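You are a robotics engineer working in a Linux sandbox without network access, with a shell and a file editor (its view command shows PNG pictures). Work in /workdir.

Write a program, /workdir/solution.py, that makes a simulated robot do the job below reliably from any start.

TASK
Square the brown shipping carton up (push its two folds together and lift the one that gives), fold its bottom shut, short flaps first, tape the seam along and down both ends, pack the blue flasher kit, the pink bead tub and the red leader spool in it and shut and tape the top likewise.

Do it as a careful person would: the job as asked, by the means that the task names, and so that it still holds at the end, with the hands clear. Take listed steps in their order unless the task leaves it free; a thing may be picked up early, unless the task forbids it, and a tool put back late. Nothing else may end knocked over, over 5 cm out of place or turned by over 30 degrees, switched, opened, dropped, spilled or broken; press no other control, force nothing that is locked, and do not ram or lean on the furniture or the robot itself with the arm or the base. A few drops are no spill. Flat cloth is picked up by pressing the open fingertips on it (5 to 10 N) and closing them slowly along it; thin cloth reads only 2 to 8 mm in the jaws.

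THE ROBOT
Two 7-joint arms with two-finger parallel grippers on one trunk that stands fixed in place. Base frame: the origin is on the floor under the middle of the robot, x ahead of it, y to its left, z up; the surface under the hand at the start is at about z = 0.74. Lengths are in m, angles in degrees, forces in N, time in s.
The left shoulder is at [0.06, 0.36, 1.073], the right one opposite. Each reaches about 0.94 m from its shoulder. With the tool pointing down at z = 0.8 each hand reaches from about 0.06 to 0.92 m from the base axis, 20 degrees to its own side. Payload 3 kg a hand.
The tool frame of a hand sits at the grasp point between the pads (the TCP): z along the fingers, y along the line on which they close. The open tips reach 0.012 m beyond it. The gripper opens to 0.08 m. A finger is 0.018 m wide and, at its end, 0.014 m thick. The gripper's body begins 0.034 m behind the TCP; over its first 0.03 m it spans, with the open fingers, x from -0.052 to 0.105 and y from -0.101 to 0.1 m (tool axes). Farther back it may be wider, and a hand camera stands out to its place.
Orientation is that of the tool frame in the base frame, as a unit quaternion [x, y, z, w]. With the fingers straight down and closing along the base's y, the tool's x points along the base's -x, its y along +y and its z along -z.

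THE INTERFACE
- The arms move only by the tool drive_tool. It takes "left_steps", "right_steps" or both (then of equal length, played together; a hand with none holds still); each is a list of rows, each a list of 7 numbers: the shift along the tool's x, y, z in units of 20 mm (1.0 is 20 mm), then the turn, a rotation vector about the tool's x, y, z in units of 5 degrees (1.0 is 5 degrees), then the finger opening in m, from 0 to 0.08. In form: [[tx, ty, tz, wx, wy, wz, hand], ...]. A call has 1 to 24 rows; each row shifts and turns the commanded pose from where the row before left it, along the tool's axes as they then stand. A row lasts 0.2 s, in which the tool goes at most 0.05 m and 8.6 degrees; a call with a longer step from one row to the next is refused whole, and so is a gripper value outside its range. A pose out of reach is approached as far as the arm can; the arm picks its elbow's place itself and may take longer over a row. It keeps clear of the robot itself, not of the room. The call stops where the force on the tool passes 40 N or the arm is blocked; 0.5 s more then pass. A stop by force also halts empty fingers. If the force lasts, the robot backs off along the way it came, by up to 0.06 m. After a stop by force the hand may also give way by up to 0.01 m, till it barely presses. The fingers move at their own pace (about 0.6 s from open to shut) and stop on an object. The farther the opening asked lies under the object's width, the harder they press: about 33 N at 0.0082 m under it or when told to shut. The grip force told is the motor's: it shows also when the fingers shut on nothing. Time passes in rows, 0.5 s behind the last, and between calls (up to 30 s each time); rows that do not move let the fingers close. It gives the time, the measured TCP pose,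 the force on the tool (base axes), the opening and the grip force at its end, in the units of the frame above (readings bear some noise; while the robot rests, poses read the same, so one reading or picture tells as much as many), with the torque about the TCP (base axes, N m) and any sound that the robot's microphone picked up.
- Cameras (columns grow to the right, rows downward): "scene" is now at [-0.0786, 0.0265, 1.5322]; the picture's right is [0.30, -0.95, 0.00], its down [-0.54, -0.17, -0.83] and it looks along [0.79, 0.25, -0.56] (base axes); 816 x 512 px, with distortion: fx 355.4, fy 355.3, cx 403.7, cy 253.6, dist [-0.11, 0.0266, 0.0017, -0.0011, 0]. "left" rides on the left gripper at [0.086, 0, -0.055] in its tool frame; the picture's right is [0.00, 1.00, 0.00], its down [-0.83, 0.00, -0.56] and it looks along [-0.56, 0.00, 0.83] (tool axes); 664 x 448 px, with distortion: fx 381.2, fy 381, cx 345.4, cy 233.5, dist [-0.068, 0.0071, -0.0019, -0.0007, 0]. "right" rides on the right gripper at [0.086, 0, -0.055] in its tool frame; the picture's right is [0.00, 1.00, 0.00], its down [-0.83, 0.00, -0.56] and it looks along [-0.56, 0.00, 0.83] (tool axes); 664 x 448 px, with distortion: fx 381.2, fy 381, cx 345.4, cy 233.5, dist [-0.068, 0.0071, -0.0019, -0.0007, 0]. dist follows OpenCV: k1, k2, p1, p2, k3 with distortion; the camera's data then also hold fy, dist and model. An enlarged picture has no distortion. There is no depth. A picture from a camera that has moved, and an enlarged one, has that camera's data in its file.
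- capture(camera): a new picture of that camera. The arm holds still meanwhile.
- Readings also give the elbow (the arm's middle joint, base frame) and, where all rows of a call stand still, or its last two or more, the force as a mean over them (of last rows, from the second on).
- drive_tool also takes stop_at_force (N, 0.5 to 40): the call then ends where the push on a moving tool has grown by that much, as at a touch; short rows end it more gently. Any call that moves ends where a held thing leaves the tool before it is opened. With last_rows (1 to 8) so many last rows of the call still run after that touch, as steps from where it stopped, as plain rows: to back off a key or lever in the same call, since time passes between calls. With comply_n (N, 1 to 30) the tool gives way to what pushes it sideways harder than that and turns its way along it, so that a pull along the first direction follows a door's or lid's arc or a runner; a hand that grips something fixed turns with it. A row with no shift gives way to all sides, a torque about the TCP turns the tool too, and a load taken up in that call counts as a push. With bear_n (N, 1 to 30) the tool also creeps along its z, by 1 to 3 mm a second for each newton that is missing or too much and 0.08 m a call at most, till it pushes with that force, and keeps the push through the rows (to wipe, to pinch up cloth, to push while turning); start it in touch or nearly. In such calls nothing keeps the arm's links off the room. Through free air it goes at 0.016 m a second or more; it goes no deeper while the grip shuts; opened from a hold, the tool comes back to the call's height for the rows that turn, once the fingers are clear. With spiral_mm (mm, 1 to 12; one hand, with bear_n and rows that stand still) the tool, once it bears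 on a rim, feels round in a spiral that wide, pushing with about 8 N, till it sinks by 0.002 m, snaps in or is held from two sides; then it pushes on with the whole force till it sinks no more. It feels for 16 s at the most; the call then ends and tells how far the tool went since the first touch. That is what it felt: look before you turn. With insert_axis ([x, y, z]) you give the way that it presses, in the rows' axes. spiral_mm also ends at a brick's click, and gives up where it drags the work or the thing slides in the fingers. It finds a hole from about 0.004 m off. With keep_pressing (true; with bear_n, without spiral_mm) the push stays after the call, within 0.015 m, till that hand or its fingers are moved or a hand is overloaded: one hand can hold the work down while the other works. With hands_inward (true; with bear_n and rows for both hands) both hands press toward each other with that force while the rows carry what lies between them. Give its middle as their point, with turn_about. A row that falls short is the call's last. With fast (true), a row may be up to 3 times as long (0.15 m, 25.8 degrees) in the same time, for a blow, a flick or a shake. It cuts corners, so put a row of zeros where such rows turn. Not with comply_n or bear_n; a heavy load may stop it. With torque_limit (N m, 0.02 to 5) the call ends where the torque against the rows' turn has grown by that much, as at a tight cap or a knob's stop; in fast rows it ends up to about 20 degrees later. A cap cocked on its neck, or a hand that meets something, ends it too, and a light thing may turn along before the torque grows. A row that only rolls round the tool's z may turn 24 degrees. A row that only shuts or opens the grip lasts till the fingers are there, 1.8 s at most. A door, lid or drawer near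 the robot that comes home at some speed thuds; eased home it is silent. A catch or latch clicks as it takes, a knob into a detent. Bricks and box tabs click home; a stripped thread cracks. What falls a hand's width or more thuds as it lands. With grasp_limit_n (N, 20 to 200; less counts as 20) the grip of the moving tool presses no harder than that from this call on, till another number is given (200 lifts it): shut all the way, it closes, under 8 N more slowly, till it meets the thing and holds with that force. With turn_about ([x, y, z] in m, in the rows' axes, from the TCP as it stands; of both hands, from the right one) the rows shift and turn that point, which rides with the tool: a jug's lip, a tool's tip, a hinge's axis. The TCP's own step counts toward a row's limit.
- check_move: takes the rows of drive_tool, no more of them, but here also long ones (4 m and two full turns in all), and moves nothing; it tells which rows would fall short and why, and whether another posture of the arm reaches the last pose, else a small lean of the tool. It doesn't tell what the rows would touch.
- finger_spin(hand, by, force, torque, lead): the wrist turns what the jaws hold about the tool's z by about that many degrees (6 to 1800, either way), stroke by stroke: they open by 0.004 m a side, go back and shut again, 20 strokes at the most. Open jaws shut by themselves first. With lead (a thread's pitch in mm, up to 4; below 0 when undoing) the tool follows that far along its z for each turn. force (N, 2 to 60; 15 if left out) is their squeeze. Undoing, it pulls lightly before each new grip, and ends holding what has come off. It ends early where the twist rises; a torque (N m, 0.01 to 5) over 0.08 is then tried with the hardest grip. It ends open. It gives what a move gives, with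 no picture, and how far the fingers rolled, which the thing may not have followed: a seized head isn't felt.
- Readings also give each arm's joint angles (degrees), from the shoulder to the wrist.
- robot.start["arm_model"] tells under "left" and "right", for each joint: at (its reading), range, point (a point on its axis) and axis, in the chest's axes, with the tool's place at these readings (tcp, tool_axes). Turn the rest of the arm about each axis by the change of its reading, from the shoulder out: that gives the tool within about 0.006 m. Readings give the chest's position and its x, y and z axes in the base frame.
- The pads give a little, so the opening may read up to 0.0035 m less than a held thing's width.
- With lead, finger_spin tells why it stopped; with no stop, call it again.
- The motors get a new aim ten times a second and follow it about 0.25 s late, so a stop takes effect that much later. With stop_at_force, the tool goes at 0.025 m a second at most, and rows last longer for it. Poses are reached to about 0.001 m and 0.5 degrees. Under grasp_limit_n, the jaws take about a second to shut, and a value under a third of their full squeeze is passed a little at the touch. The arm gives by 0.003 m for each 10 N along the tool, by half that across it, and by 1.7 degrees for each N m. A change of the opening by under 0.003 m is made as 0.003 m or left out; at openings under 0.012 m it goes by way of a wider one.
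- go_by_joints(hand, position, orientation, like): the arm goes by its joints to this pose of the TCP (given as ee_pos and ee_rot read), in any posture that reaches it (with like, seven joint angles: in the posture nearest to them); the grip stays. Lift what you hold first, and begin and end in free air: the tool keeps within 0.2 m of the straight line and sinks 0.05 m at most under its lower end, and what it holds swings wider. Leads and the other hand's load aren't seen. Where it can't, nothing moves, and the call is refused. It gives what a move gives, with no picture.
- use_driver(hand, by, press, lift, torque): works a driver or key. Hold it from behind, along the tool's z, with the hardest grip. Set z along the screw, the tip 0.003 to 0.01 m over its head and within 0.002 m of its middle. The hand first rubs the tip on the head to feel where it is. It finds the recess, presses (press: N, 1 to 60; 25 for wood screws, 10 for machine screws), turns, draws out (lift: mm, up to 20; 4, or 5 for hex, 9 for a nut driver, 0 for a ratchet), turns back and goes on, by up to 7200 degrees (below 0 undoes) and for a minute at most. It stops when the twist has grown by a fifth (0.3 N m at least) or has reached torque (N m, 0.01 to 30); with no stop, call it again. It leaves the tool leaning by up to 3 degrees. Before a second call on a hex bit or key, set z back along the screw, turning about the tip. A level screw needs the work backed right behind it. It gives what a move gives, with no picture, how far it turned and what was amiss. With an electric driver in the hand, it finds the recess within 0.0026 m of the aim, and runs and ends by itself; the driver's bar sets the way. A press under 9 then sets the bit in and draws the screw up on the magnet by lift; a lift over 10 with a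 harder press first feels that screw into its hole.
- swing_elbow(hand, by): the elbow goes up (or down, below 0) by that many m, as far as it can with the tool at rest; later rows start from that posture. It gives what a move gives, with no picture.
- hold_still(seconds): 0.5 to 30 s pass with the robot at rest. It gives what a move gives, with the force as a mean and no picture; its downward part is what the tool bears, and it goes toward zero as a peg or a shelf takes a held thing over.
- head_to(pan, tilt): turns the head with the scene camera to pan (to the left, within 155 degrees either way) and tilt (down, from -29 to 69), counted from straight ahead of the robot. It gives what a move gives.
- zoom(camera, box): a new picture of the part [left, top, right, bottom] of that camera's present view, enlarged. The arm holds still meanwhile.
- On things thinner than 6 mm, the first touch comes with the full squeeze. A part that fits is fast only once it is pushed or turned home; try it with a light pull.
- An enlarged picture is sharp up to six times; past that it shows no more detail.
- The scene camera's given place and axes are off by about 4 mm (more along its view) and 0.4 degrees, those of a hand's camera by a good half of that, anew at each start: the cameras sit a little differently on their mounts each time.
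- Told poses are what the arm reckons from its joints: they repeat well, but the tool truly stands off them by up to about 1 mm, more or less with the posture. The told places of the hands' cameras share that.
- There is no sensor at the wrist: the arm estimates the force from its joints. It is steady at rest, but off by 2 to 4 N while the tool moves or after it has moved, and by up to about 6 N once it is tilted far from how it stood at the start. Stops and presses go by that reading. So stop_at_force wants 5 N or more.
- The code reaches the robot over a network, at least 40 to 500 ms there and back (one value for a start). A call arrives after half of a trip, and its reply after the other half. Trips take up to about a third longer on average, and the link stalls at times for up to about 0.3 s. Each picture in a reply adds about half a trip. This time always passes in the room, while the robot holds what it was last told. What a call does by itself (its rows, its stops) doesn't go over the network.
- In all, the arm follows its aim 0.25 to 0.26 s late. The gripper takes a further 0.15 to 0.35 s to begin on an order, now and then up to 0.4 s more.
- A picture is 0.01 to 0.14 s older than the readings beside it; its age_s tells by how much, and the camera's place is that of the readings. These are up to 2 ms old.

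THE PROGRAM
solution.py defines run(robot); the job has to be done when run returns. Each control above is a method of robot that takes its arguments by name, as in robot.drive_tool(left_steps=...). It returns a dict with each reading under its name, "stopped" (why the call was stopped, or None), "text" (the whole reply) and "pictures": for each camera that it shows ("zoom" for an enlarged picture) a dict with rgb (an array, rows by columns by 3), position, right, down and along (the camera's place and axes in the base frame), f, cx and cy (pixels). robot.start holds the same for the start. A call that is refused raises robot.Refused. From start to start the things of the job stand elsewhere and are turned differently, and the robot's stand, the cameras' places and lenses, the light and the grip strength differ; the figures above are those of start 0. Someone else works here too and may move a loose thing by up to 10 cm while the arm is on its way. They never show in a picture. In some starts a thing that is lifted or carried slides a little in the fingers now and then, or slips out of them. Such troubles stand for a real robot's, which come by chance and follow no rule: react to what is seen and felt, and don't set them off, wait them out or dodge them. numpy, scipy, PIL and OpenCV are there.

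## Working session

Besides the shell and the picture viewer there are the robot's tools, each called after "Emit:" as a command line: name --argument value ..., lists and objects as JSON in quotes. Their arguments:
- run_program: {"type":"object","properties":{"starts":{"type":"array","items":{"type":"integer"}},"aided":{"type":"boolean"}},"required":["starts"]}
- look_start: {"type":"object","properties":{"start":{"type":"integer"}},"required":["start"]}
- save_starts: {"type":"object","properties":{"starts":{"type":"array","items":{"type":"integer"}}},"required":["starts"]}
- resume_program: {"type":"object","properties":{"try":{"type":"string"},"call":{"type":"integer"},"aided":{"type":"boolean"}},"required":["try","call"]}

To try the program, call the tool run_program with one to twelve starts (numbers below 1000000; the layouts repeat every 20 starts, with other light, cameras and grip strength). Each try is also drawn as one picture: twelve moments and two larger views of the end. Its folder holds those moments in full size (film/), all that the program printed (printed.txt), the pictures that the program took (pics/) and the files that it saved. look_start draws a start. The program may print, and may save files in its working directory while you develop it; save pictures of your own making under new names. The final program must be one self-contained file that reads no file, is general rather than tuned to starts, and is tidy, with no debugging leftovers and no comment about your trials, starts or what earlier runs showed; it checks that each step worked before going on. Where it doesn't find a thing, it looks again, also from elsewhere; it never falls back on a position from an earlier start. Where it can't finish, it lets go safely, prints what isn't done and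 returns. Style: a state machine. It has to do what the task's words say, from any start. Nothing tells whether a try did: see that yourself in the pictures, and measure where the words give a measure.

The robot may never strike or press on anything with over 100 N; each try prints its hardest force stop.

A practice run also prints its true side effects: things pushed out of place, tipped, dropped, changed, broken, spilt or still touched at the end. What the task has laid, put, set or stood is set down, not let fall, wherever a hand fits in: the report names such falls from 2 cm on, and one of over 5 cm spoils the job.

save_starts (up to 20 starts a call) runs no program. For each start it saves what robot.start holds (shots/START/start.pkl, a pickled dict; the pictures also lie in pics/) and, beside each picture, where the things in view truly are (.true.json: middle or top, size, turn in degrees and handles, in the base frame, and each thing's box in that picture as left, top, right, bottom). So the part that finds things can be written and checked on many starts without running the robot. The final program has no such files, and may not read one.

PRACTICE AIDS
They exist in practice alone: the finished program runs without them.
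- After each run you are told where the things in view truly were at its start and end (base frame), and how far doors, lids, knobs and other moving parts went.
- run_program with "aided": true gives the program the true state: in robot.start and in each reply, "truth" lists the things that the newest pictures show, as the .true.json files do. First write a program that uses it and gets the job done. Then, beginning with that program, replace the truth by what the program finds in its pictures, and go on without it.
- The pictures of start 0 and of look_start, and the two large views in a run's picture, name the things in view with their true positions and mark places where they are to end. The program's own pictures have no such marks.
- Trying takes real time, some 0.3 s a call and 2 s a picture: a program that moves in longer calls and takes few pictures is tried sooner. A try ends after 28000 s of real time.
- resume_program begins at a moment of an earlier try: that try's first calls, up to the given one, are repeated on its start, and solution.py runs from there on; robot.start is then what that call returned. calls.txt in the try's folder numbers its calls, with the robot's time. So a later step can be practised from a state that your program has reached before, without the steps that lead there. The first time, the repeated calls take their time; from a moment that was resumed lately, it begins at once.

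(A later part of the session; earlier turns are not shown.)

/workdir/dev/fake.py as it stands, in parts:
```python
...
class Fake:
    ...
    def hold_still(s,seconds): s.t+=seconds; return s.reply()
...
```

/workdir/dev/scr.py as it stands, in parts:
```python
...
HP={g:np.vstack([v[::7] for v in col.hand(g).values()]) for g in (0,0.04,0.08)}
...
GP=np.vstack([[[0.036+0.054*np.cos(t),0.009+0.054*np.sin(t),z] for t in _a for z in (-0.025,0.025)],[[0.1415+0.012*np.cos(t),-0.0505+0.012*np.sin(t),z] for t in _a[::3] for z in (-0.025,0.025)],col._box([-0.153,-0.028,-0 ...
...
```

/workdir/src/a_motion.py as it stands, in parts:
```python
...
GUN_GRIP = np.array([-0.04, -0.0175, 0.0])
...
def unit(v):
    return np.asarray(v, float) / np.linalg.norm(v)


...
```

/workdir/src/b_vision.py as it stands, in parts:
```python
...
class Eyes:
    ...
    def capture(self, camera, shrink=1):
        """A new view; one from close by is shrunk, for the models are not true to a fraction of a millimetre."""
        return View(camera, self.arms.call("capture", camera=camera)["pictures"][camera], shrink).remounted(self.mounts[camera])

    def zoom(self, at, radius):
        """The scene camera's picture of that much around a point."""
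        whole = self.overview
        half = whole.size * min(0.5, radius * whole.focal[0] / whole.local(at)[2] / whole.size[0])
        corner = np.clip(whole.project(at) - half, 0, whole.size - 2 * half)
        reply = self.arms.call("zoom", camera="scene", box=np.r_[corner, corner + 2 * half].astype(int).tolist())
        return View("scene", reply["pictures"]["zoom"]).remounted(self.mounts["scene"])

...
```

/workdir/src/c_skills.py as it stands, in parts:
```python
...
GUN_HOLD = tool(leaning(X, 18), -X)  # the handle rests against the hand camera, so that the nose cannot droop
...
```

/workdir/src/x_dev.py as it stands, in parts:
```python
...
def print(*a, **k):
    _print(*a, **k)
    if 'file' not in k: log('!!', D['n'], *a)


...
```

View /tmp/a.png

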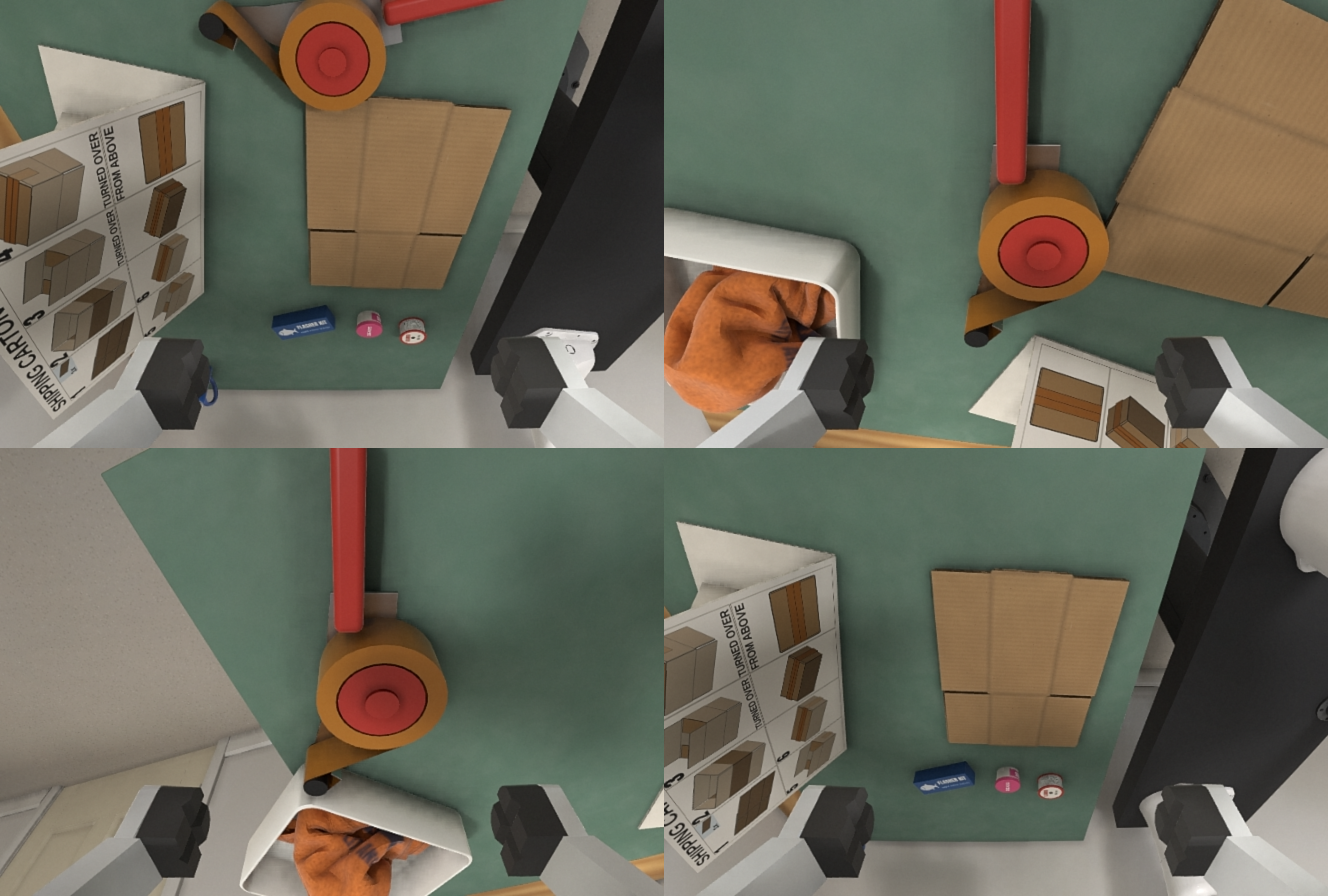

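```bash
cd /workdir && python3 -c "
import cv2,numpy as np
d='runs/076_start9/film/'
ims=[cv2.imread(d+f) for f in ['07_349s.png','10_721s.png']]
print(ims[0].shape)
cv2.imwrite('/tmp/a.png',np.hstack(ims))"; cat dev/fake.py; cat dev/col.py; cat dev/k12.py
```

```text
(400, 640, 3)
import sys; sys.path.insert(0,'/workdir/dev')
import numpy as np, math
from scipy.spatial.transform import Rotation as Rot
from kin import LA,RA
ARM={'left':LA,'right':RA}
class Fake:
    W=0.3; centre=0.0
    def __init__(s,ql,qr):
        s.q={'left':np.array(ql,float),'right':np.array(qr,float)}; s.aim={h:ARM[h].fk(s.q[h])[:2] for h in ARM}
        s.open={'left':0.08,'right':0.08}; s.trace=[]; s.t=0; s.start=s.reply()
    def reply(s,text=''):
        r={'stopped':None,'text':text,'t':s.t}
        for h in ARM:
            p,R,P,_=ARM[h].fk(s.q[h])
            r.update({h+'_ee_pos':p,h+'_ee_rot':Rot.from_matrix(R).as_quat(),h+'_force':np.zeros(3),h+'_torque':np.zeros(3),h+'_gripper_width':s.open[h],h+'_grip_force':0,h+'_joint angles':list(s.q[h].round(1)),h+'_elbow':P[3]})
        return r
    def step(s,h,p,R):
        A=ARM[h]; q=s.q[h]
        for k in range(5):
            x,Rx,P,ax=A.fk(q)
            e=np.r_[p-x,s.W*Rot.from_matrix(R@Rx.T).as_rotvec()]
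            if np.abs(e).max()<2e-4: break
            J=np.vstack([np.cross(ax,x-P).T,s.W*ax.T])
            for _ in range(2):
                d=J.T@np.linalg.solve(J@J.T+1e-4*np.eye(6),e)
                n=np.abs(d).max()
                if n>0.3:d*=0.3/n
                over=(q+np.degrees(d)<A.rng[:,0])|(q+np.degrees(d)>A.rng[:,1])
                if not over.any(): break
                J=J*~over
            q=np.clip(q+np.degrees(d),A.rng[:,0],A.rng[:,1])
        s.q[h]=q; x,Rx,P,_=A.fk(q)
        return np.linalg.norm(p-x)+0.1*Rot.from_matrix(R@Rx.T).magnitude()
    def drive_tool(s,left_steps=None,right_steps=None,**kw):
        rows={h:r for h,r in (('left',left_steps),('right',right_steps)) if r}; bad=''
        for k in range(len(next(iter(rows.values())))):
            for h,r in rows.items():
                p,R=s.aim[h]; r=np.array(r[k]); assert np.linalg.norm(r[:3])<=2.5 and np.linalg.norm(r[3:6])<=1.72,r
                s.aim[h]=(p+R@r[:3]*0.02,R@Rot.from_rotvec(r[3:6]*5,degrees=True).as_matrix()); s.open[h]=r[6]
                if s.step(h,*s.aim[h])>0.003: bad=h+' out of reach'
            s.trace.append({h:(s.q[h].copy(),s.open[h]) for h in ARM}); s.t+=0.2
        s.t+=0.7
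        return s.reply(bad)
    def go_by_joints(s,hand,position,orientation,like):
        R=Rot.from_quat(orientation).as_matrix(); q0=s.q[hand]; s.q[hand]=np.array(like,float)
        for _ in range(5): s.step(hand,np.array(position),R)
        q1=s.q[hand]; s.aim[hand]=(np.array(position),R)
        for k in np.linspace(0,1,8):
            s.q[hand]=q0+(q1-q0)*k; s.trace.append({h:(s.q[h].copy(),s.open[h]) for h in ARM})
        s.t+=3
        return s.reply()
    def hold_still(s,seconds): s.t+=seconds; return s.reply()
if __name__=='__main__':
    np.set_printoptions(precision=1,suppress=True)
    exec(open('/workdir/src/a_motion.py').read()); exec(open('/workdir/src/c_skills.py').read())
    f=Fake([-11.7,-15.5,29.8,122.6,18.5,68.6,-79.0],[-11.3,-16.9,-0.5,125.1,9.9,73.9,-104.7]); a=Arms(f)
    gun=Place(spot(0.625,-0.405),heading(7))
    list(take_gun(a,gun))
    for t in tape_seam(a,Place(spot(0.542,-0.129),heading(23)),0.1775): print(t[:5],f.q['left'],f.q['right'])
    put_gun_back(a,gun); print(f.q,'\n true [-34.3, 23.3, 79.8, 120.7, -20.2, 30.6, -12.6] [-20.9, 10.4, 13.6, 130.7, -3.7, 39.2, -11.7]')
    f=Fake([-27.9,14.4,72.1,121.4,-3.0,28.9,-24.4],[-20.9, 10.4, 13.6, 130.7, -3.7, 39.2, -11.7]); a=Arms(f)
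    a.both(lambda s, _: (np.array([0.515, -0.134 + 0.29 * s, 1.15]), tool(leaning(-s * Y, 10), s * Y), 0.08), [0])
    for t in f.trace[::2]: print(t['left'][0],t['right'][0],LA.fk(t['left'][0])[2][3]*100)
    print('true row 10 [-82.2, 24.8, 116.8, 124.6, -14.3, 56.1, -42.2] [-22.3, -11.5, 11.6, 129.5, 10.4, 63.2, -81.3]',LA.fk([-82.2, 24.8, 116.8, 124.6, -14.3, 56.1, -42.2])[2][3]*100)
from base import *
def _box(lo,hi,s=0.004):
    ax=[np.linspace(a,b,max(2,int((b-a)/s)+1)) for a,b in zip(lo,hi)]
    P=np.stack(np.meshgrid(*ax,indexing='ij'),-1).reshape(-1,3)
    return P[(np.isclose(P,lo)|np.isclose(P,hi)).any(1)]
def hand(gap=0):
    g=gap/2
    f=np.vstack([_box([-0.009,g,-0.006],[0.009,g+0.014,0.012],0.003),_box([-0.0105,g+0.003,-0.034],[0.0105,g+0.026,-0.018]),_box([-0.01,g,-0.018],[0.01,g+0.019,-0.006])])
    cam=_box([-0.016,-0.021,-0.009],[0.016,0.021,0.009])@np.array([[0.826,0,0.563],[0,1,0],[-0.563,0,0.826]])+[0.093,0,-0.068]
    a=np.linspace(0,6.28,40)
    l7=np.array([[0.046*math.cos(t),0.046*math.sin(t),z] for t in a for z in np.linspace(-0.11,-0.26,20)])
    return dict(finger=np.vstack([f,f*[1,-1,1]]),body=np.vstack([_box([-0.02,-0.102,-0.06],[0.02,0.102,-0.034]),_box([-0.032,-0.102,-0.11],[0.032,0.102,-0.06],0.006)]),
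        black=_box([-0.053,-0.02,-0.082],[-0.03,0.02,-0.046]),cam=np.vstack([cam,_box([0.03,-0.015,-0.11],[0.09,0.015,-0.085])]),l7=l7)
def sd(P,c,R,h):
    q=np.abs((P-c)@R)-h
    return (np.linalg.norm(np.maximum(q,0),axis=1)+np.minimum(q.max(1),0)).min()
def plates(H,ang):
    """Carton frame: x=w (away), y=u (left); H = height of the upper crease; ang=(left,right,near,far) inward flap angles."""
    out={}
    for name,n,half,ln,dz,a in (('L',Y,0.1117,0.075,-0.003,ang[0]),('R',-Y,0.1117,0.075,-0.003,ang[1]),('N',-X,0.0767,0.11,0.001,ang[2]),('F',X,0.0767,0.11,0.001,ang[3])):
        t=np.cross(Z,n)
        out['w'+name]=(n*half+Z*(H+dz)/2,np.column_stack([n,t,Z]),np.array([0.0018,ln,(H+dz)/2]))
        e=Z*cos(a)-n*sin(a)
        out['f'+name]=(n*half+Z*(H+dz)+e*0.0375,np.column_stack([np.cross(t,e),t,e]),np.array([0.0018,ln-0.003,0.0375]))
    out['table']=(-Z*0.05,np.eye(3),np.array([1,1,0.05]))
    return out
def check(p,R,gap,pl,lim=0.012):
    s=[]
    for k,P in hand(gap).items():
        W=P@R.T+p
        for n,b in pl.items():
            d=sd(W,*b)
            if d<lim: s.append('%s-%s %.0f'%(k,n,d*1000))
    return ', '.join(s)
from scipy.spatial import cKDTree
def hh(A,B,lim=0.03):
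    s=[]
    for k,P in hand(A[2]).items():
        T=cKDTree(P@A[1].T+A[0])
        for n,Q in hand(B[2]).items():
            d=T.query(Q@B[1].T+B[0])[0].min()
            if d<lim: s.append('%s/%s %.0f'%(k,n,d*1000))
    return ', '.join(s)
from scr import *
np.set_printoptions(precision=0,suppress=True,linewidth=200)
from k10 import CASES
def trial(x,y,az,up,gun,like,cy=-0.18):
    f,a=parked(0.45,cy); tape=Place(spot(x,y),heading(az)); aside=Place(spot(*gun),heading(-20)); H=HINGE[up]
    a.go(right=over_gun(Place(aside(-0.03),aside.u),0.22))
    a.go(right=[over_gun(aside,0.085),gun_grasp(aside)]); a.go(right=gun_grasp(aside,0.24)); k=len(f.trace); a.opening['right']=0; f.open['right']=0; msg=''
    go=a.go; info={}
    def go2(left=None,right=None,**kw):
        if isinstance(right,list) and len(right)==3 and not info:
            p,R,_=right[0]; n=len(f.trace); f.go_by_joints('right',p,Rot.from_matrix(R).as_quat(),like); a.aim['right']=(p,R); info['q']=f.q['right'].copy()
            P=np.vstack([cloud('right',*t['right'],True)[0] for t in f.trace[n:]]); info['box']=np.r_[P[:,2].min()-TABLE,P[:,0].max()]*1000
            c=(P-tape.at)@np.c_[tape.u,tape.w,Z]; info['c']=np.linalg.norm(np.maximum(np.abs(c)-[OUT_L,OUT_W,H],0),axis=1).min()*1000; right=right[1:]
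        return go(left,right,**kw)
    a.go=go2
    try: tape_seam(a,tape,H); lay_gun(a,aside,0.24,aside)
    except Trouble: msg='T'
    best=(9,); hh=9
    for n,t in enumerate(f.trace[k::2]):
        L,R=cloud('left',*t['left']),cloud('right',*t['right'],True)
        d=min(cKDTree(L[1]).query(R[1])[0].min()-0.11,cKDTree(L[0]).query(R[1])[0].min()-0.055); hh=min(hh,cKDTree(L[0]).query(R[0])[0].min(),cKDTree(L[1]).query(R[0])[0].min()-0.055)
        if d<best[0]: best=d,n,t['right'][0]
    q=np.array([t['right'][0] for t in f.trace[k:]]); d=np.minimum(q-RA.rng[:,0],RA.rng[:,1]-q).min(0); d[3]=min(q[:,3].min()-27,d[3])
    return '%s aa%4.0f @%d hh%3.0f lim%3.0f(j%d) %s low,far %s carton %.0f end %s'%(msg,best[0]*1000,best[1],hh*1000,d.min(),d.argmin()+1,info['q'],info['box'],info['c'],q[-1,:3])
def one(like): return str(like)+'\n'+'\n'.join('   '+trial(*c[:3],up,c[3],like) for c in CASES for up in HINGE)
if __name__=='__main__':
  with Pool(2) as p: print('\n'.join(p.map(one,[[-55,40,65,100,30,90,60],[-70,50,80,100,15,85,70]])))
```

View /tmp/a.png

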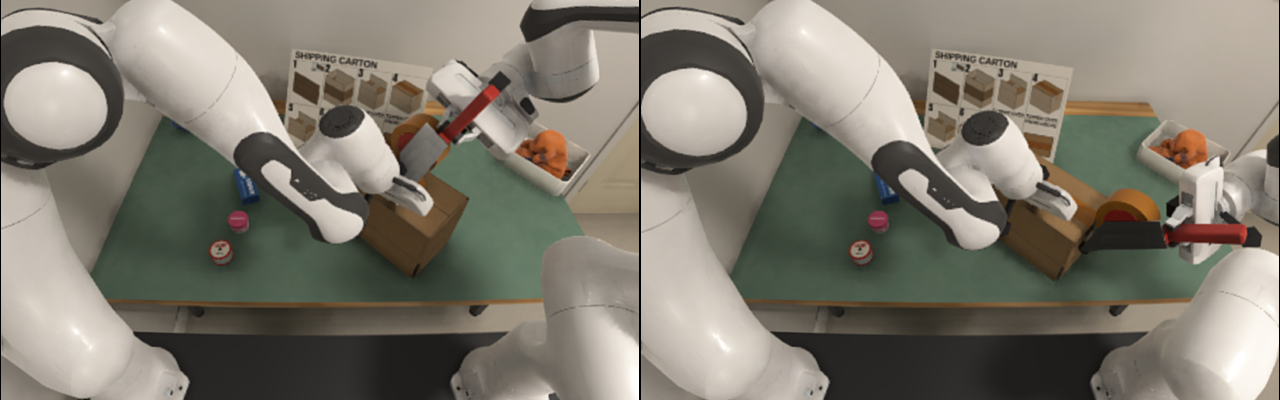

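```bash
cd /workdir/dev && cat scr.py k10.py; cat kin.py | head -40
```

```text
import sys,pickle; sys.path.insert(0,'/workdir/dev')
from fake import *
from lay import things
import col
from multiprocessing import Pool
from scipy.spatial import cKDTree
exec(open('/workdir/src/a_motion.py').read()); exec(open('/workdir/src/c_skills.py').read())
EDGE=[.395,.295,.345,.395,.345,.345,.345,.395,.245,.245,.345,.245,.295,.245,.295,.295,.295,.245,.395,.245]
class A2(Arms):
    k=0
    def torque(s,h): s.k+=1; return np.array([s.k*0.1,-s.k*0.1,0])
    def force(s,h): s.k+=1; return np.array([0,0,s.k%6*4.])
HP={g:np.vstack([v[::7] for v in col.hand(g).values()]) for g in (0,0.04,0.08)}
_a=np.linspace(0,6.28,24)
GP=np.vstack([[[0.036+0.054*np.cos(t),0.009+0.054*np.sin(t),z] for t in _a for z in (-0.025,0.025)],[[0.1415+0.012*np.cos(t),-0.0505+0.012*np.sin(t),z] for t in _a[::3] for z in (-0.025,0.025)],col._box([-0.153,-0.028,-0.017],[-0.02,-0.007,0.017],0.02)])
def seg(a,b,n=8): return np.linspace(a,b,n)
def cloud(h,q,o,gun=False):
    p,R,P,_=ARM[h].fk(q); H=HP[min(HP,key=lambda g:abs(g-o))]
    if gun and h=='right' and o==0: H=np.vstack([H,(GP-GUN_GRIP)@GUN_HOLD])
    return H@R.T+p,np.vstack([seg(P[1],P[3]),seg(P[3],P[5]),seg(P[5],P[6],3),seg(P[6]-0.04*R[:,2],p-0.16*R[:,2],3)]),P
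def leaf(c,yaw):
    R=rot(Z,yaw+90)@rot(Y,26.8); c=spot(*c[:2])+rot(Z,yaw+90)@[-0.0965+0.067,0,0.1325]
    return c,R,np.array([0.003,0.21,0.149])
def cyl(P,c,r,h):
    q=np.c_[np.hypot(*(P-c)[:,:2].T)-r,P[:,2]-TABLE-h]
    return (np.linalg.norm(np.maximum(q,0),axis=1)+np.minimum(q.max(1),0)).min()
ALL=[things(s) for s in range(20)]
def margins(f,k,obst,gun=False,stride=2):
    m={h:(99,0) for h in ARM}; ey=0; aa=9; ob={}; tb=9
    for t in f.trace[k::stride]:
        C={h:cloud(h,*t[h],gun) for h in ARM}
        for h in ARM:
            d=np.minimum(t[h][0]-ARM[h].rng[:,0],ARM[h].rng[:,1]-t[h][0]); m[h]=min(m[h],(d.min(),d.argmin()+1))
            for n,b in obst.items(): ob[n]=min(ob.get(n,(9,)),(b(C[h][0]),h[0]),(b(C[h][1])-0.055,h[0]+'arm'))
            tb=min(tb,C[h][1][:,2].min()-0.055-TABLE)
        ey=max(ey,C['left'][2][3][1]); L,R=C['left'],C['right']
        aa=min(aa,cKDTree(L[0]).query(R[0])[0].min(),cKDTree(L[1]).query(R[1])[0].min()-0.11,cKDTree(L[0]).query(R[1])[0].min()-0.055,cKDTree(L[1]).query(R[0])[0].min()-0.055)
    return m,ey,aa,tb,ob
def parked(x,cy):
    f=Fake([14,-30,0,137,8,71,-81],[6,-31,0,138,8,73,-90]); a=A2(f); park(a,x,cy); return f,a
def park(a,x,cy):
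    a.go(**{h:(*a.shifted(h,max(0,1.06-a.aim[h][0][2])*Z),0.08) for h in HANDS})
    for h,sd in SIDE.items(): a.go_by_joints(h,np.array([max(x,0.45),cy+0.29*sd,1.15]),tool(leaning(-sd*Y,10),sd*Y))
from scr import *
np.set_printoptions(precision=0,suppress=True,linewidth=200)
def trial(x,y,az,up,gun,cy=-0.18,like=None,verbose=False):
    f,a=parked(0.45,cy); tape=Place(spot(x,y),heading(az)); aside=Place(spot(*gun),heading(-20)); H=HINGE[up]
    p,R,_=over_gun(Place(aside(-0.03),aside.u),0.22)
    if like is None: a.go(right=(p,R))
    else:
        b=azimuth(p-SHOULDER['right']); f.go_by_joints('right',p,Rot.from_matrix(R).as_quat(),[b+like[0],like[1],like[2],125,like[3],70,b-lean_and_roll('right',p,R)[2]]); a.aim['right']=(p,R)
    q0=f.q['right'].copy()
    a.go(right=[over_gun(aside,0.085),gun_grasp(aside)]); a.go(right=gun_grasp(aside,0.24)); k=len(f.trace); a.opening['right']=0; msg=''
    try: tape_seam(a,tape,H); lay_gun(a,aside,0.24,aside)
    except Trouble: msg='T'
    best=(9,)
    for n,t in enumerate(f.trace[k::2]):
        L,R=cloud('left',*t['left']),cloud('right',*t['right'])
        d=min(cKDTree(L[1]).query(R[1])[0].min()-0.11,cKDTree(L[0]).query(R[1])[0].min()-0.055)
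        if d<best[0]: best=d,n,t['right'][0],R[2][3]*1000,L[2][5]*1000
    q=np.array([t['right'][0] for t in f.trace[k:]]); d=np.minimum(q-RA.rng[:,0],RA.rng[:,1]-q).min(0); d[3]=min(q[:,3].min()-27,d[3])
    return '%s aa%4.0f @%d lim%3.0f(j%d)'%(msg,best[0]*1000,best[1],d.min(),d.argmin()+1)+(' %s %s %s %s'%(q0,*best[2:]) if verbose else '')
CASES=[(0.426,-0.208,42,(0.43,-0.6)),(0.462,-0.208,36,(0.452,-0.636)),(0.495,-0.208,31,(0.49,-0.63)),(0.527,-0.19,25,(0.54,-0.62))]
if __name__=='__main__':
  for c in CASES:
    for up in HINGE: print(c[:3],up,trial(*c[:3],up,c[3],verbose=True))
import pickle, sys
sys.path.insert(0,'/workdir/dev')
from base import *
S=pickle.load(open('/workdir/shots/0/start.pkl','rb'))
CH=np.array([0,0,1.0731])
def rodr(a,t):
    K=np.array([[0,-a[2],a[1]],[a[2],0,-a[0]],[-a[1],a[0],0]])
    return np.eye(3)+math.sin(t)*K+(1-math.cos(t))*K@K
class Arm:
    def __init__(s,h):
        m=S['arm_model'][h]; s.at=np.array(m['at']); s.rng=np.array(m['range']); s.pt=np.array(m['point'])+CH
        s.ax=np.array([unit(a) for a in m['axis']]); s.tcp=np.array(m['tcp'])+CH; s.R0=np.array(m['tool_axes']).T
    def fk(s,q):
        R=np.eye(3);t=np.zeros(3);P=[];A=[]
        for i in range(7):
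            P.append(R@s.pt[i]+t);A.append(R@s.ax[i])
            r=rodr(s.ax[i],math.radians(q[i]-s.at[i]))
            t=t+R@(s.pt[i]-r@s.pt[i]);R=R@r
        return R@s.tcp+t,R@s.R0,np.array(P),np.array(A)
    def ik(s,p,R,q0,it=60,centre=0.05):
        q=np.array(q0,float); mid=s.rng.mean(1); half=(s.rng[:,1]-s.rng[:,0])/2
        for k in range(it):
            x,Rx,P,A=s.fk(q)
            e=np.r_[p-x,0.3*Rot.from_matrix(R@Rx.T).as_rotvec()]
            J=np.vstack([np.cross(A,x-P).T,0.3*A.T])
            Ji=J.T@np.linalg.inv(J@J.T+1e-4*np.eye(6))
            g=-((q-mid)/half)**5*centre*10 if k<it-6 else np.zeros(7)
            d=Ji@e+(np.eye(7)-Ji@J)@g
            n=np.abs(d).max()
            if n>0.3:d*=0.3/n
            q=np.clip(q+np.degrees(d),s.rng[:,0],s.rng[:,1])
        x,Rx,P,A=s.fk(q)
        return q,np.linalg.norm(p-x),np.degrees(Rot.from_matrix(R@Rx.T).magnitude()),P
    def follow(s,poses,q0,verbose=True,n=6):
        q=np.array(q0,float);out=[]
        for p,R,*_ in poses:
            x,Rx,_,_=s.fk(q); rv=Rot.from_matrix(R@Rx.T).as_rotvec(); worst=999
            for k in range(1,n+1):
                q,e,a,P=s.ik(x+(p-x)*k/n,Rot.from_rotvec(rv*k/n).as_matrix()@Rx,q,it=14)
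                worst=min(worst,np.minimum(q-s.rng[:,0],s.rng[:,1]-q).min())
```

```bash
cd /workdir/dev && cat > k13.py <<'E'
from scr import *
np.set_printoptions(precision=0,suppress=True,linewidth=200)
def dseg(Pts,a,b):
    t=np.clip((Pts-a)@(b-a)/((b-a)@(b-a)),0,1); return np.linalg.norm(Pts-(a+t[:,None]*(b-a)),axis=1).min()
def self_gap(q):
    p,R,P,A=RA.fk(q); G=((GP-GUN_GRIP)@GUN_HOLD)@R.T+p; H=HP[0]@R.T+p
    tip=((np.array([-0.151,-0.0175,0])-GUN_GRIP)@GUN_HOLD)@R.T+p
    S=P[1]; a2=A[1]
    return dict(tip=tip*1000,up=dseg(G,S,S+0.316*unit(P[2]-S) if np.linalg.norm(P[2]-S)>0.05 else P[3])*1000,hous=dseg(G,S-0.07*a2,S+0.07*a2)*1000,hand=dseg(H,S-0.07*a2,S+0.07*a2)*1000,hup=dseg(H,S,P[3])*1000,rel=np.array([(tip-S)@A[0],(tip-S)@a2,np.linalg.norm(tip-S)])*1000)
if __name__=='__main__':
  p,R,P,A=RA.fk([-142,62,99,156,6,101,5]); print(P*1000,A*100)
  for n,q in (('9',[-104,35,105,135,30,93,39]),('9',[-136,58,105,154,12,97,14]),('9',[-142,62,99,156,6,101,5]),('9',[-142,62,96,155,3,103,3]),('9',[-138,62,86,156,-4,98,-4]),('9',[-134,56,97,155,5,95,12]),
     ('12',[-139,56,108,157,17,91,14]),('12',[-146,61,102,160,10,95,5]),('12',[-147,63,97,161,7,96,-3]),('12',[-142,63,85,161,0,92,-13])):
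    print(n,{k:np.round(v) for k,v in self_gap(q).items()})
E
python3 k13.py; grep -h "tape_seam:99[4-7]" ../runs/076_start1[456]/log.txt | cut -c1-120 | head -32; grep -h "bench" ../runs/076*/log.txt
```

```text
[[  60. -360. 1073.]
 [  60. -360. 1073.]
 [-160. -532. 1221.]
 [-105. -592. 1233.]
 [ 270. -590. 1116.]
 [ 270. -590. 1116.]
 [ 294. -463. 1064.]] [[  0.   0. 100.]
 [ 62. -79.   0.]
 [-70. -54.  47.]
 [ 27.  41.  87.]
 [ 91.  20. -37.]
 [ 30.  31.  90.]
 [-46.  87. -15.]]
9 {'tip': array([ 372., -262., 1220.]), 'up': np.float64(340.0), 'hous': np.float64(288.0), 'hand': np.float64(234.0), 'hup': np.float64(290.0), 'rel': array([147., 279., 359.])}
9 {'tip': array([ 218., -408., 1142.]), 'up': np.float64(159.0), 'hous': np.float64(111.0), 'hand': np.float64(129.0), 'hup': np.float64(185.0), 'rel': array([ 69., 144., 179.])}
9 {'tip': array([ 179., -442., 1105.]), 'up': np.float64(128.0), 'hous': np.float64(66.0), 'hand': np.float64(97.0), 'hup': np.float64(162.0), 'rel': array([ 32., 138., 148.])}
9 {'tip': array([ 171., -457., 1092.]), 'up': np.float64(131.0), 'hous': np.float64(63.0), 'hand': np.float64(99.0), 'hup': np.float64(165.0), 'rel': array([ 19., 145., 149.])}
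9 {'tip': array([ 166., -456., 1032.]), 'up': np.float64(130.0), 'hous': np.float64(65.0), 'hand': np.float64(98.0), 'hup': np.float64(165.0), 'rel': array([-41., 142., 149.])}
9 {'tip': array([ 212., -417., 1096.]), 'up': np.float64(144.0), 'hous': np.float64(85.0), 'hand': np.float64(111.0), 'hup': np.float64(176.0), 'rel': array([ 23., 149., 164.])}
12 {'tip': array([ 225., -384., 1144.]), 'up': np.float64(162.0), 'hous': np.float64(126.0), 'hand': np.float64(132.0), 'hup': np.float64(183.0), 'rel': array([ 71., 126., 181.])}
12 {'tip': array([ 180., -415., 1108.]), 'up': np.float64(117.0), 'hous': np.float64(72.0), 'hand': np.float64(89.0), 'hup': np.float64(148.0), 'rel': array([ 35., 113., 137.])}
12 {'tip': array([ 163., -426., 1080.]), 'up': np.float64(104.0), 'hous': np.float64(50.0), 'hand': np.float64(75.0), 'hup': np.float64(139.0), 'rel': array([  7., 111., 122.])}
12 {'tip': array([ 158., -428., 1017.]), 'up': np.float64(112.0), 'hous': np.float64(63.0), 'hand': np.float64(84.0), 'hup': np.float64(145.0), 'rel': array([-56., 114., 131.])}
     155 tape:1256/tape_seam:994 rrr [-0.  3. 17.] g31 [-103   33  103  134   34   89   39]
     156 tape:1256/tape_seam:994 rrr [-1.  2. -2.] g31 [-137   56  107  157   17   90   14]
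     157 tape:1256/tape_seam:994 r [-1.  2. -1.] g31 [-144   60  101  160   10   94    4]
     158 tape:1256/tape_seam:996 r [-6. -2. -3.] g32 [-146   60   99  160    7   95    2]
     159 tape:1256/tape_seam:997 rr [-6. -1. -5.] g31 [-140   58   88  160    1   90   -5]
     384 tape:1256/tape_seam:994 rrr [-0.  2. 16.] g31 [-94  33  91 138  32  83  32]
     385 tape:1256/tape_seam:994 rrr [-0.  2. -1.] g31 [-132   47   96  158   14   85    2]
     386 tape:1256/tape_seam:994 r [-1.  3. -3.] g31 [-137   50   89  160    6   88   -9]
     387 tape:1256/tape_seam:996 r [-4. -2. -6.] g31 [-138   49   86  160    3   89  -12]
     388 tape:1256/tape_seam:997 rrsr [-7. -3. -5.] g31 [-127   50   72  158   -2   83  -16]
     155 tape:1256/tape_seam:994 rrr [-5. -3. 19.] g21 [-102   32  102  134   35   89   39]
     156 tape:1256/tape_seam:994 rrr [-5. -3.  4.] g21 [-137   55  107  156   18   91   13]
     157 tape:1256/tape_seam:994 r [-6. -1.  2.] g21 [-144   59  102  159   11   94    4]
     158 tape:1256/tape_seam:996 r [-8. -5. -3.] g21 [-145   61   97  160    8   95   -4]
     159 tape:1256/tape_seam:997 rr [-11.  -7.  -2.] g21 [-139   62   85  159    1   91  -14]
     384 tape:1256/tape_seam:994 rrr [-4. -4. 19.] g21 [-94  32  91 138  32  83  32]
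     385 tape:1256/tape_seam:994 rrr [-4. -2.  4.] g21 [-132   47   97  158   14   85    3]
     386 tape:1256/tape_seam:994 r [-5. -2.  1.] g21 [-138   50   90  160    6   88   -9]
     387 tape:1256/tape_seam:996 r [-8. -7. -3.] g21 [-138   52   84  160    2   89  -16]
     388 tape:1256/tape_seam:997 rrsr [-8. -6. -1.] g21 [-129   56   70  158   -4   84  -25]
     164 tape:1256/tape_seam:994 rrr [ 4.  2. 19.] g32 [-102   33  103  134   34   89   39]
     165 tape:1256/tape_seam:994 rrr [3. 1. 3.] g32 [-136   56  107  156   17   91   14]
     166 tape:1256/tape_seam:994 r [3. 1. 2.] g32 [-143   60  101  159   10   95    4]
     167 tape:1256/tape_seam:996 r [-1. -4. -2.] g32 [-145   60   99  159    7   96    2]
     168 tape:1256/tape_seam:997 rr [ 0. -4. -2.] g32 [-139   58   88  160    1   91   -3]
     391 tape:1256/tape_seam:994 rrr [ 7.  1. 18.] g32 [-95  33  92 138  31  83  32]
     392 tape:1256/tape_seam:994 rrr [5. 1. 3.] g32 [-132   48   96  158   13   86    3]
     393 tape:1256/tape_seam:994 r [ 4.  1. -0.] g33 [-138   50   89  160    6   88   -8]
     394 tape:1256/tape_seam:996 r [-1. -3. -4.] g32 [-138   50   86  160    3   89  -10]
     395 tape:1256/tape_seam:997 rrsr [ 1. -3. -3.] g32 [-128   50   73  158   -3   83  -15]
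  bench [ 0.245 -0.75   0.194]
  bench [ 0.29  -0.78   0.111]
  bench [ 0.29  -0.785  0.083]
  bench [ 0.295 -0.785  0.096]
  bench [ 0.29  -0.69   0.203]
  bench [ 0.245 -0.725  0.166]
```

```bash
cd /workdir && sed -n 150,162p runs/076_start9/calls.txt; cat > solution.py <<'E'
def run(robot):
    r = robot.hold_still(seconds=0.5)
    print(r["text"][:1500])
    robot.head_to(pan=-35, tilt=60)
    robot.capture(camera="scene")
    robot.zoom(camera="scene", box=[250, 100, 650, 400])
    robot.capture(camera="right")
    robot.capture(camera="left")
E
```

```text
150 337.1 s drive_tool
151 341.5 s drive_tool
152 343.3 s drive_tool
153 348.8 s drive_tool
154 354.5 s drive_tool
155 356.7 s drive_tool
156 359.8 s drive_tool
157 363.4 s drive_tool
158 365.6 s drive_tool
159 367.0 s drive_tool
160 368.3 s drive_tool
161 370.3 s drive_tool
162 372.1 s drive_tool
```

Emit:
resume_program --try "076_start9" --call 156 --aided true

```text
start 9: the program ran to its end; ended at 364 s after 6 calls; force stops 0; side effects: shirt basket was pushed out of place; order box front bottom is still touched; tape gun is still touched; picture: runs/077_start9/film.png
truly, at the start (base frame, m): brown shipping carton middle [0.438, -0.003, 0.742], turned -94.0 degrees; blue flasher kit middle [0.59, 0.212, 0.755], turned -160.0 degrees; brown shipping carton inside top [0.393, 0.0, 0.818], turned -94.0 degrees; pink bead tub middle [0.455, 0.214, 0.757], turned -91.0 degrees; red leader spool middle [0.362, 0.245, 0.756], turned -86.0 degrees; brown shipping carton back top flap middle [0.517, -0.158, 0.751], turned to 0.0 degrees (shut 90.0, open 0.0); brown shipping carton back wall middle [0.429, -0.152, 0.751], turned to 178.0 degrees (shut 90.0, open 0.0); red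 tape gun middle [0.48, -0.342, 0.769], turned 13.0 degrees; carton leaflet middle [0.814, -0.107, 0.873], turned -105.0 degrees; brown shipping carton front top flap middle [0.527, -0.008, 0.742], turned to 0.0 degrees (shut 90.0, open 0.0); brown shipping carton left top flap middle [0.525, 0.027, 0.748], turned to 0.0 degrees (shut 90.0, open 0.0); brown shipping carton back bottom flap middle [0.34, -0.147, 0.751], turned to 0.0 degrees (shut 90.0, open 0.0); brown shipping carton left wall middle [0.44, 0.033, 0.748], turned to 2.0 degrees (shut 90.0, open 0.0); brown shipping carton front bottom flap middle [0.349, 0.003, 0.742], turned to 0.0 degrees (shut 90.0, open 0.0); brown shipping carton left bottom flap middle [0.355, 0.038, 0.748], turned to 0.0 degrees (shut 90.0, open 0.0)
truly, at the end (base frame, m): brown shipping carton middle [0.379, -0.148, 0.866], turned -136.0 degrees; blue flasher kit middle [0.59, 0.212, 0.755], turned -160.0 degrees; pink bead tub middle [0.455, 0.214, 0.757], turned -91.0 degrees; red leader spool middle [0.362, 0.245, 0.756], turned -86.0 degrees; brown shipping carton front bottom flap middle [0.405, -0.176, 0.917], turned to 90.3 degrees (shut 90.0, open 0.0); red tape gun middle [0.272, -0.358, 1.024], turned 46.0 degrees; brown shipping carton right bottom flap middle [0.378, -0.255, 0.913], turned to 90.0 degrees (shut 90.0, open 0.0); brown shipping carton back bottom flap middle [0.458, -0.232, 0.917], turned to 90.3 degrees (shut 90.0, open 0.0); brown shipping carton left wall middle [0.513, -0.127, 0.866], turned to 90.0 degrees (shut 90.0, open 0.0); brown shipping carton right wall middle [0.351, -0.281, 0.866], turned to 90.0 degrees (shut 90.0, open 0.0); brown shipping carton back wall middle [0.485, -0.26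, 0.866], turned to 90.0 degrees (shut 90.0, open 0.0); brown shipping carton front top flap middle [0.379, -0.148, 0.778], turned to 0.3 degrees (shut 90.0, open 0.0); brown shipping carton right top flap middle [0.351, -0.281, 0.782], turned to 0.0 degrees (shut 90.0, open 0.0); carton leaflet middle [0.814, -0.107, 0.873], turned -105.0 degrees
truly, parts that move: brown shipping carton back top flap turns from 90 (shut) to 0 (open) degrees: 0 at the start, 0 to 2.5 on the way, 2 at the end; brown shipping carton back wall turns from 90 (shut) to 0 (open) degrees: 178 at the start, 45 to 178 on the way, 90 at the end; brown shipping carton front top flap turns from 90 (shut) to 0 (open) degrees: 0 at the start, -0.7 to 1.8 on the way, 0.3 at the end; brown shipping carton left top flap turns from 90 (shut) to 0 (open) degrees: 0 at the start, 0 to 0 on the way, -0 at the end; brown shipping carton back bottom flap turns from 90 (shut) to 0 (open) degrees: 0 at the start, 0 to 90.3 on the way, 90.3 at the end; brown shipping carton left wall turns from 90 (shut) to 0 (open) degrees: 2 at the start, 2 to 135 on the way, 90 at the end; brown shipping carton front bottom flap turns from 90 (shut) to 0 (open) degrees: 0 at the start, 0 to 90.3 on the way, 90.3 at the end; brown shipping carton left bottom flap turns from 90 (shut) to 0 (open) degrees: 0 at the start, 0 to 111.3 on the way, 90 at the end
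t: 361.1
left_ee_pos: [0.3928, -0.1595, 0.9334]
left_ee_rot: [0.357, 0.899, -0.183, 0.175]
left_force: [-0.2, 1.5, 14.9]
left_mean force: [-0.2, 1.59, 14.94]
left_torque: [0.08, 0.03, 0.08]
left_gripper_width: 0.0
left_grip_force: 23.0
left_joint angles: [23.4, 19.2, 31.0, 131.2, -18.3, 4.2, 25.2]
left_elbow: [0.1999, 0.2532, 1.348]
right_ee_pos: [0.2401, -0.3893, 1.0357]
right_ee_rot: [-0.002, 0.756, 0.572, -0.317]
right_force: [6.5, -1.3, 4.2]
right_mean force: [6.55, -1.31, 4.14]
right_torque: [-1.13, 1.32, 0.36]
right_gripper_width: 0.0241
right_grip_force: 29.1
right_joint angles: [-141.5, 61.8, 95.9, 154.8, 3.0, 103.1, 2.9]
right_elbow: [-0.1042, -0.5948, 1.23]
the right upper arm leant on something, up to 10 N
chest position: [-0.0002, 0.0002, 1.073]
chest axes: [[1.0, 0.0, 0.0001], [0.0, 1.0, 0.0], [-0.0001, 0.0, 1.0]]
head pan, tilt: [0.0, 50.1]
```

```bash
cd /workdir && ls runs/077_start9/pics; python3 -c "
import cv2,numpy as np,glob
fs=sorted(glob.glob('runs/077_start9/pics/*.png'))[-4:]
ims=[cv2.resize(cv2.imread(f),(664,448)) for f in fs]
cv2.imwrite('/tmp/a.png',np.vstack([np.hstack(ims[:2]),np.hstack(ims[2:])]))"
```

```text
195_scene.json
195_scene.png
196_zoom.json
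196_zoom.png
197_right.json
197_right.png
198_left.json
198_left.png
```

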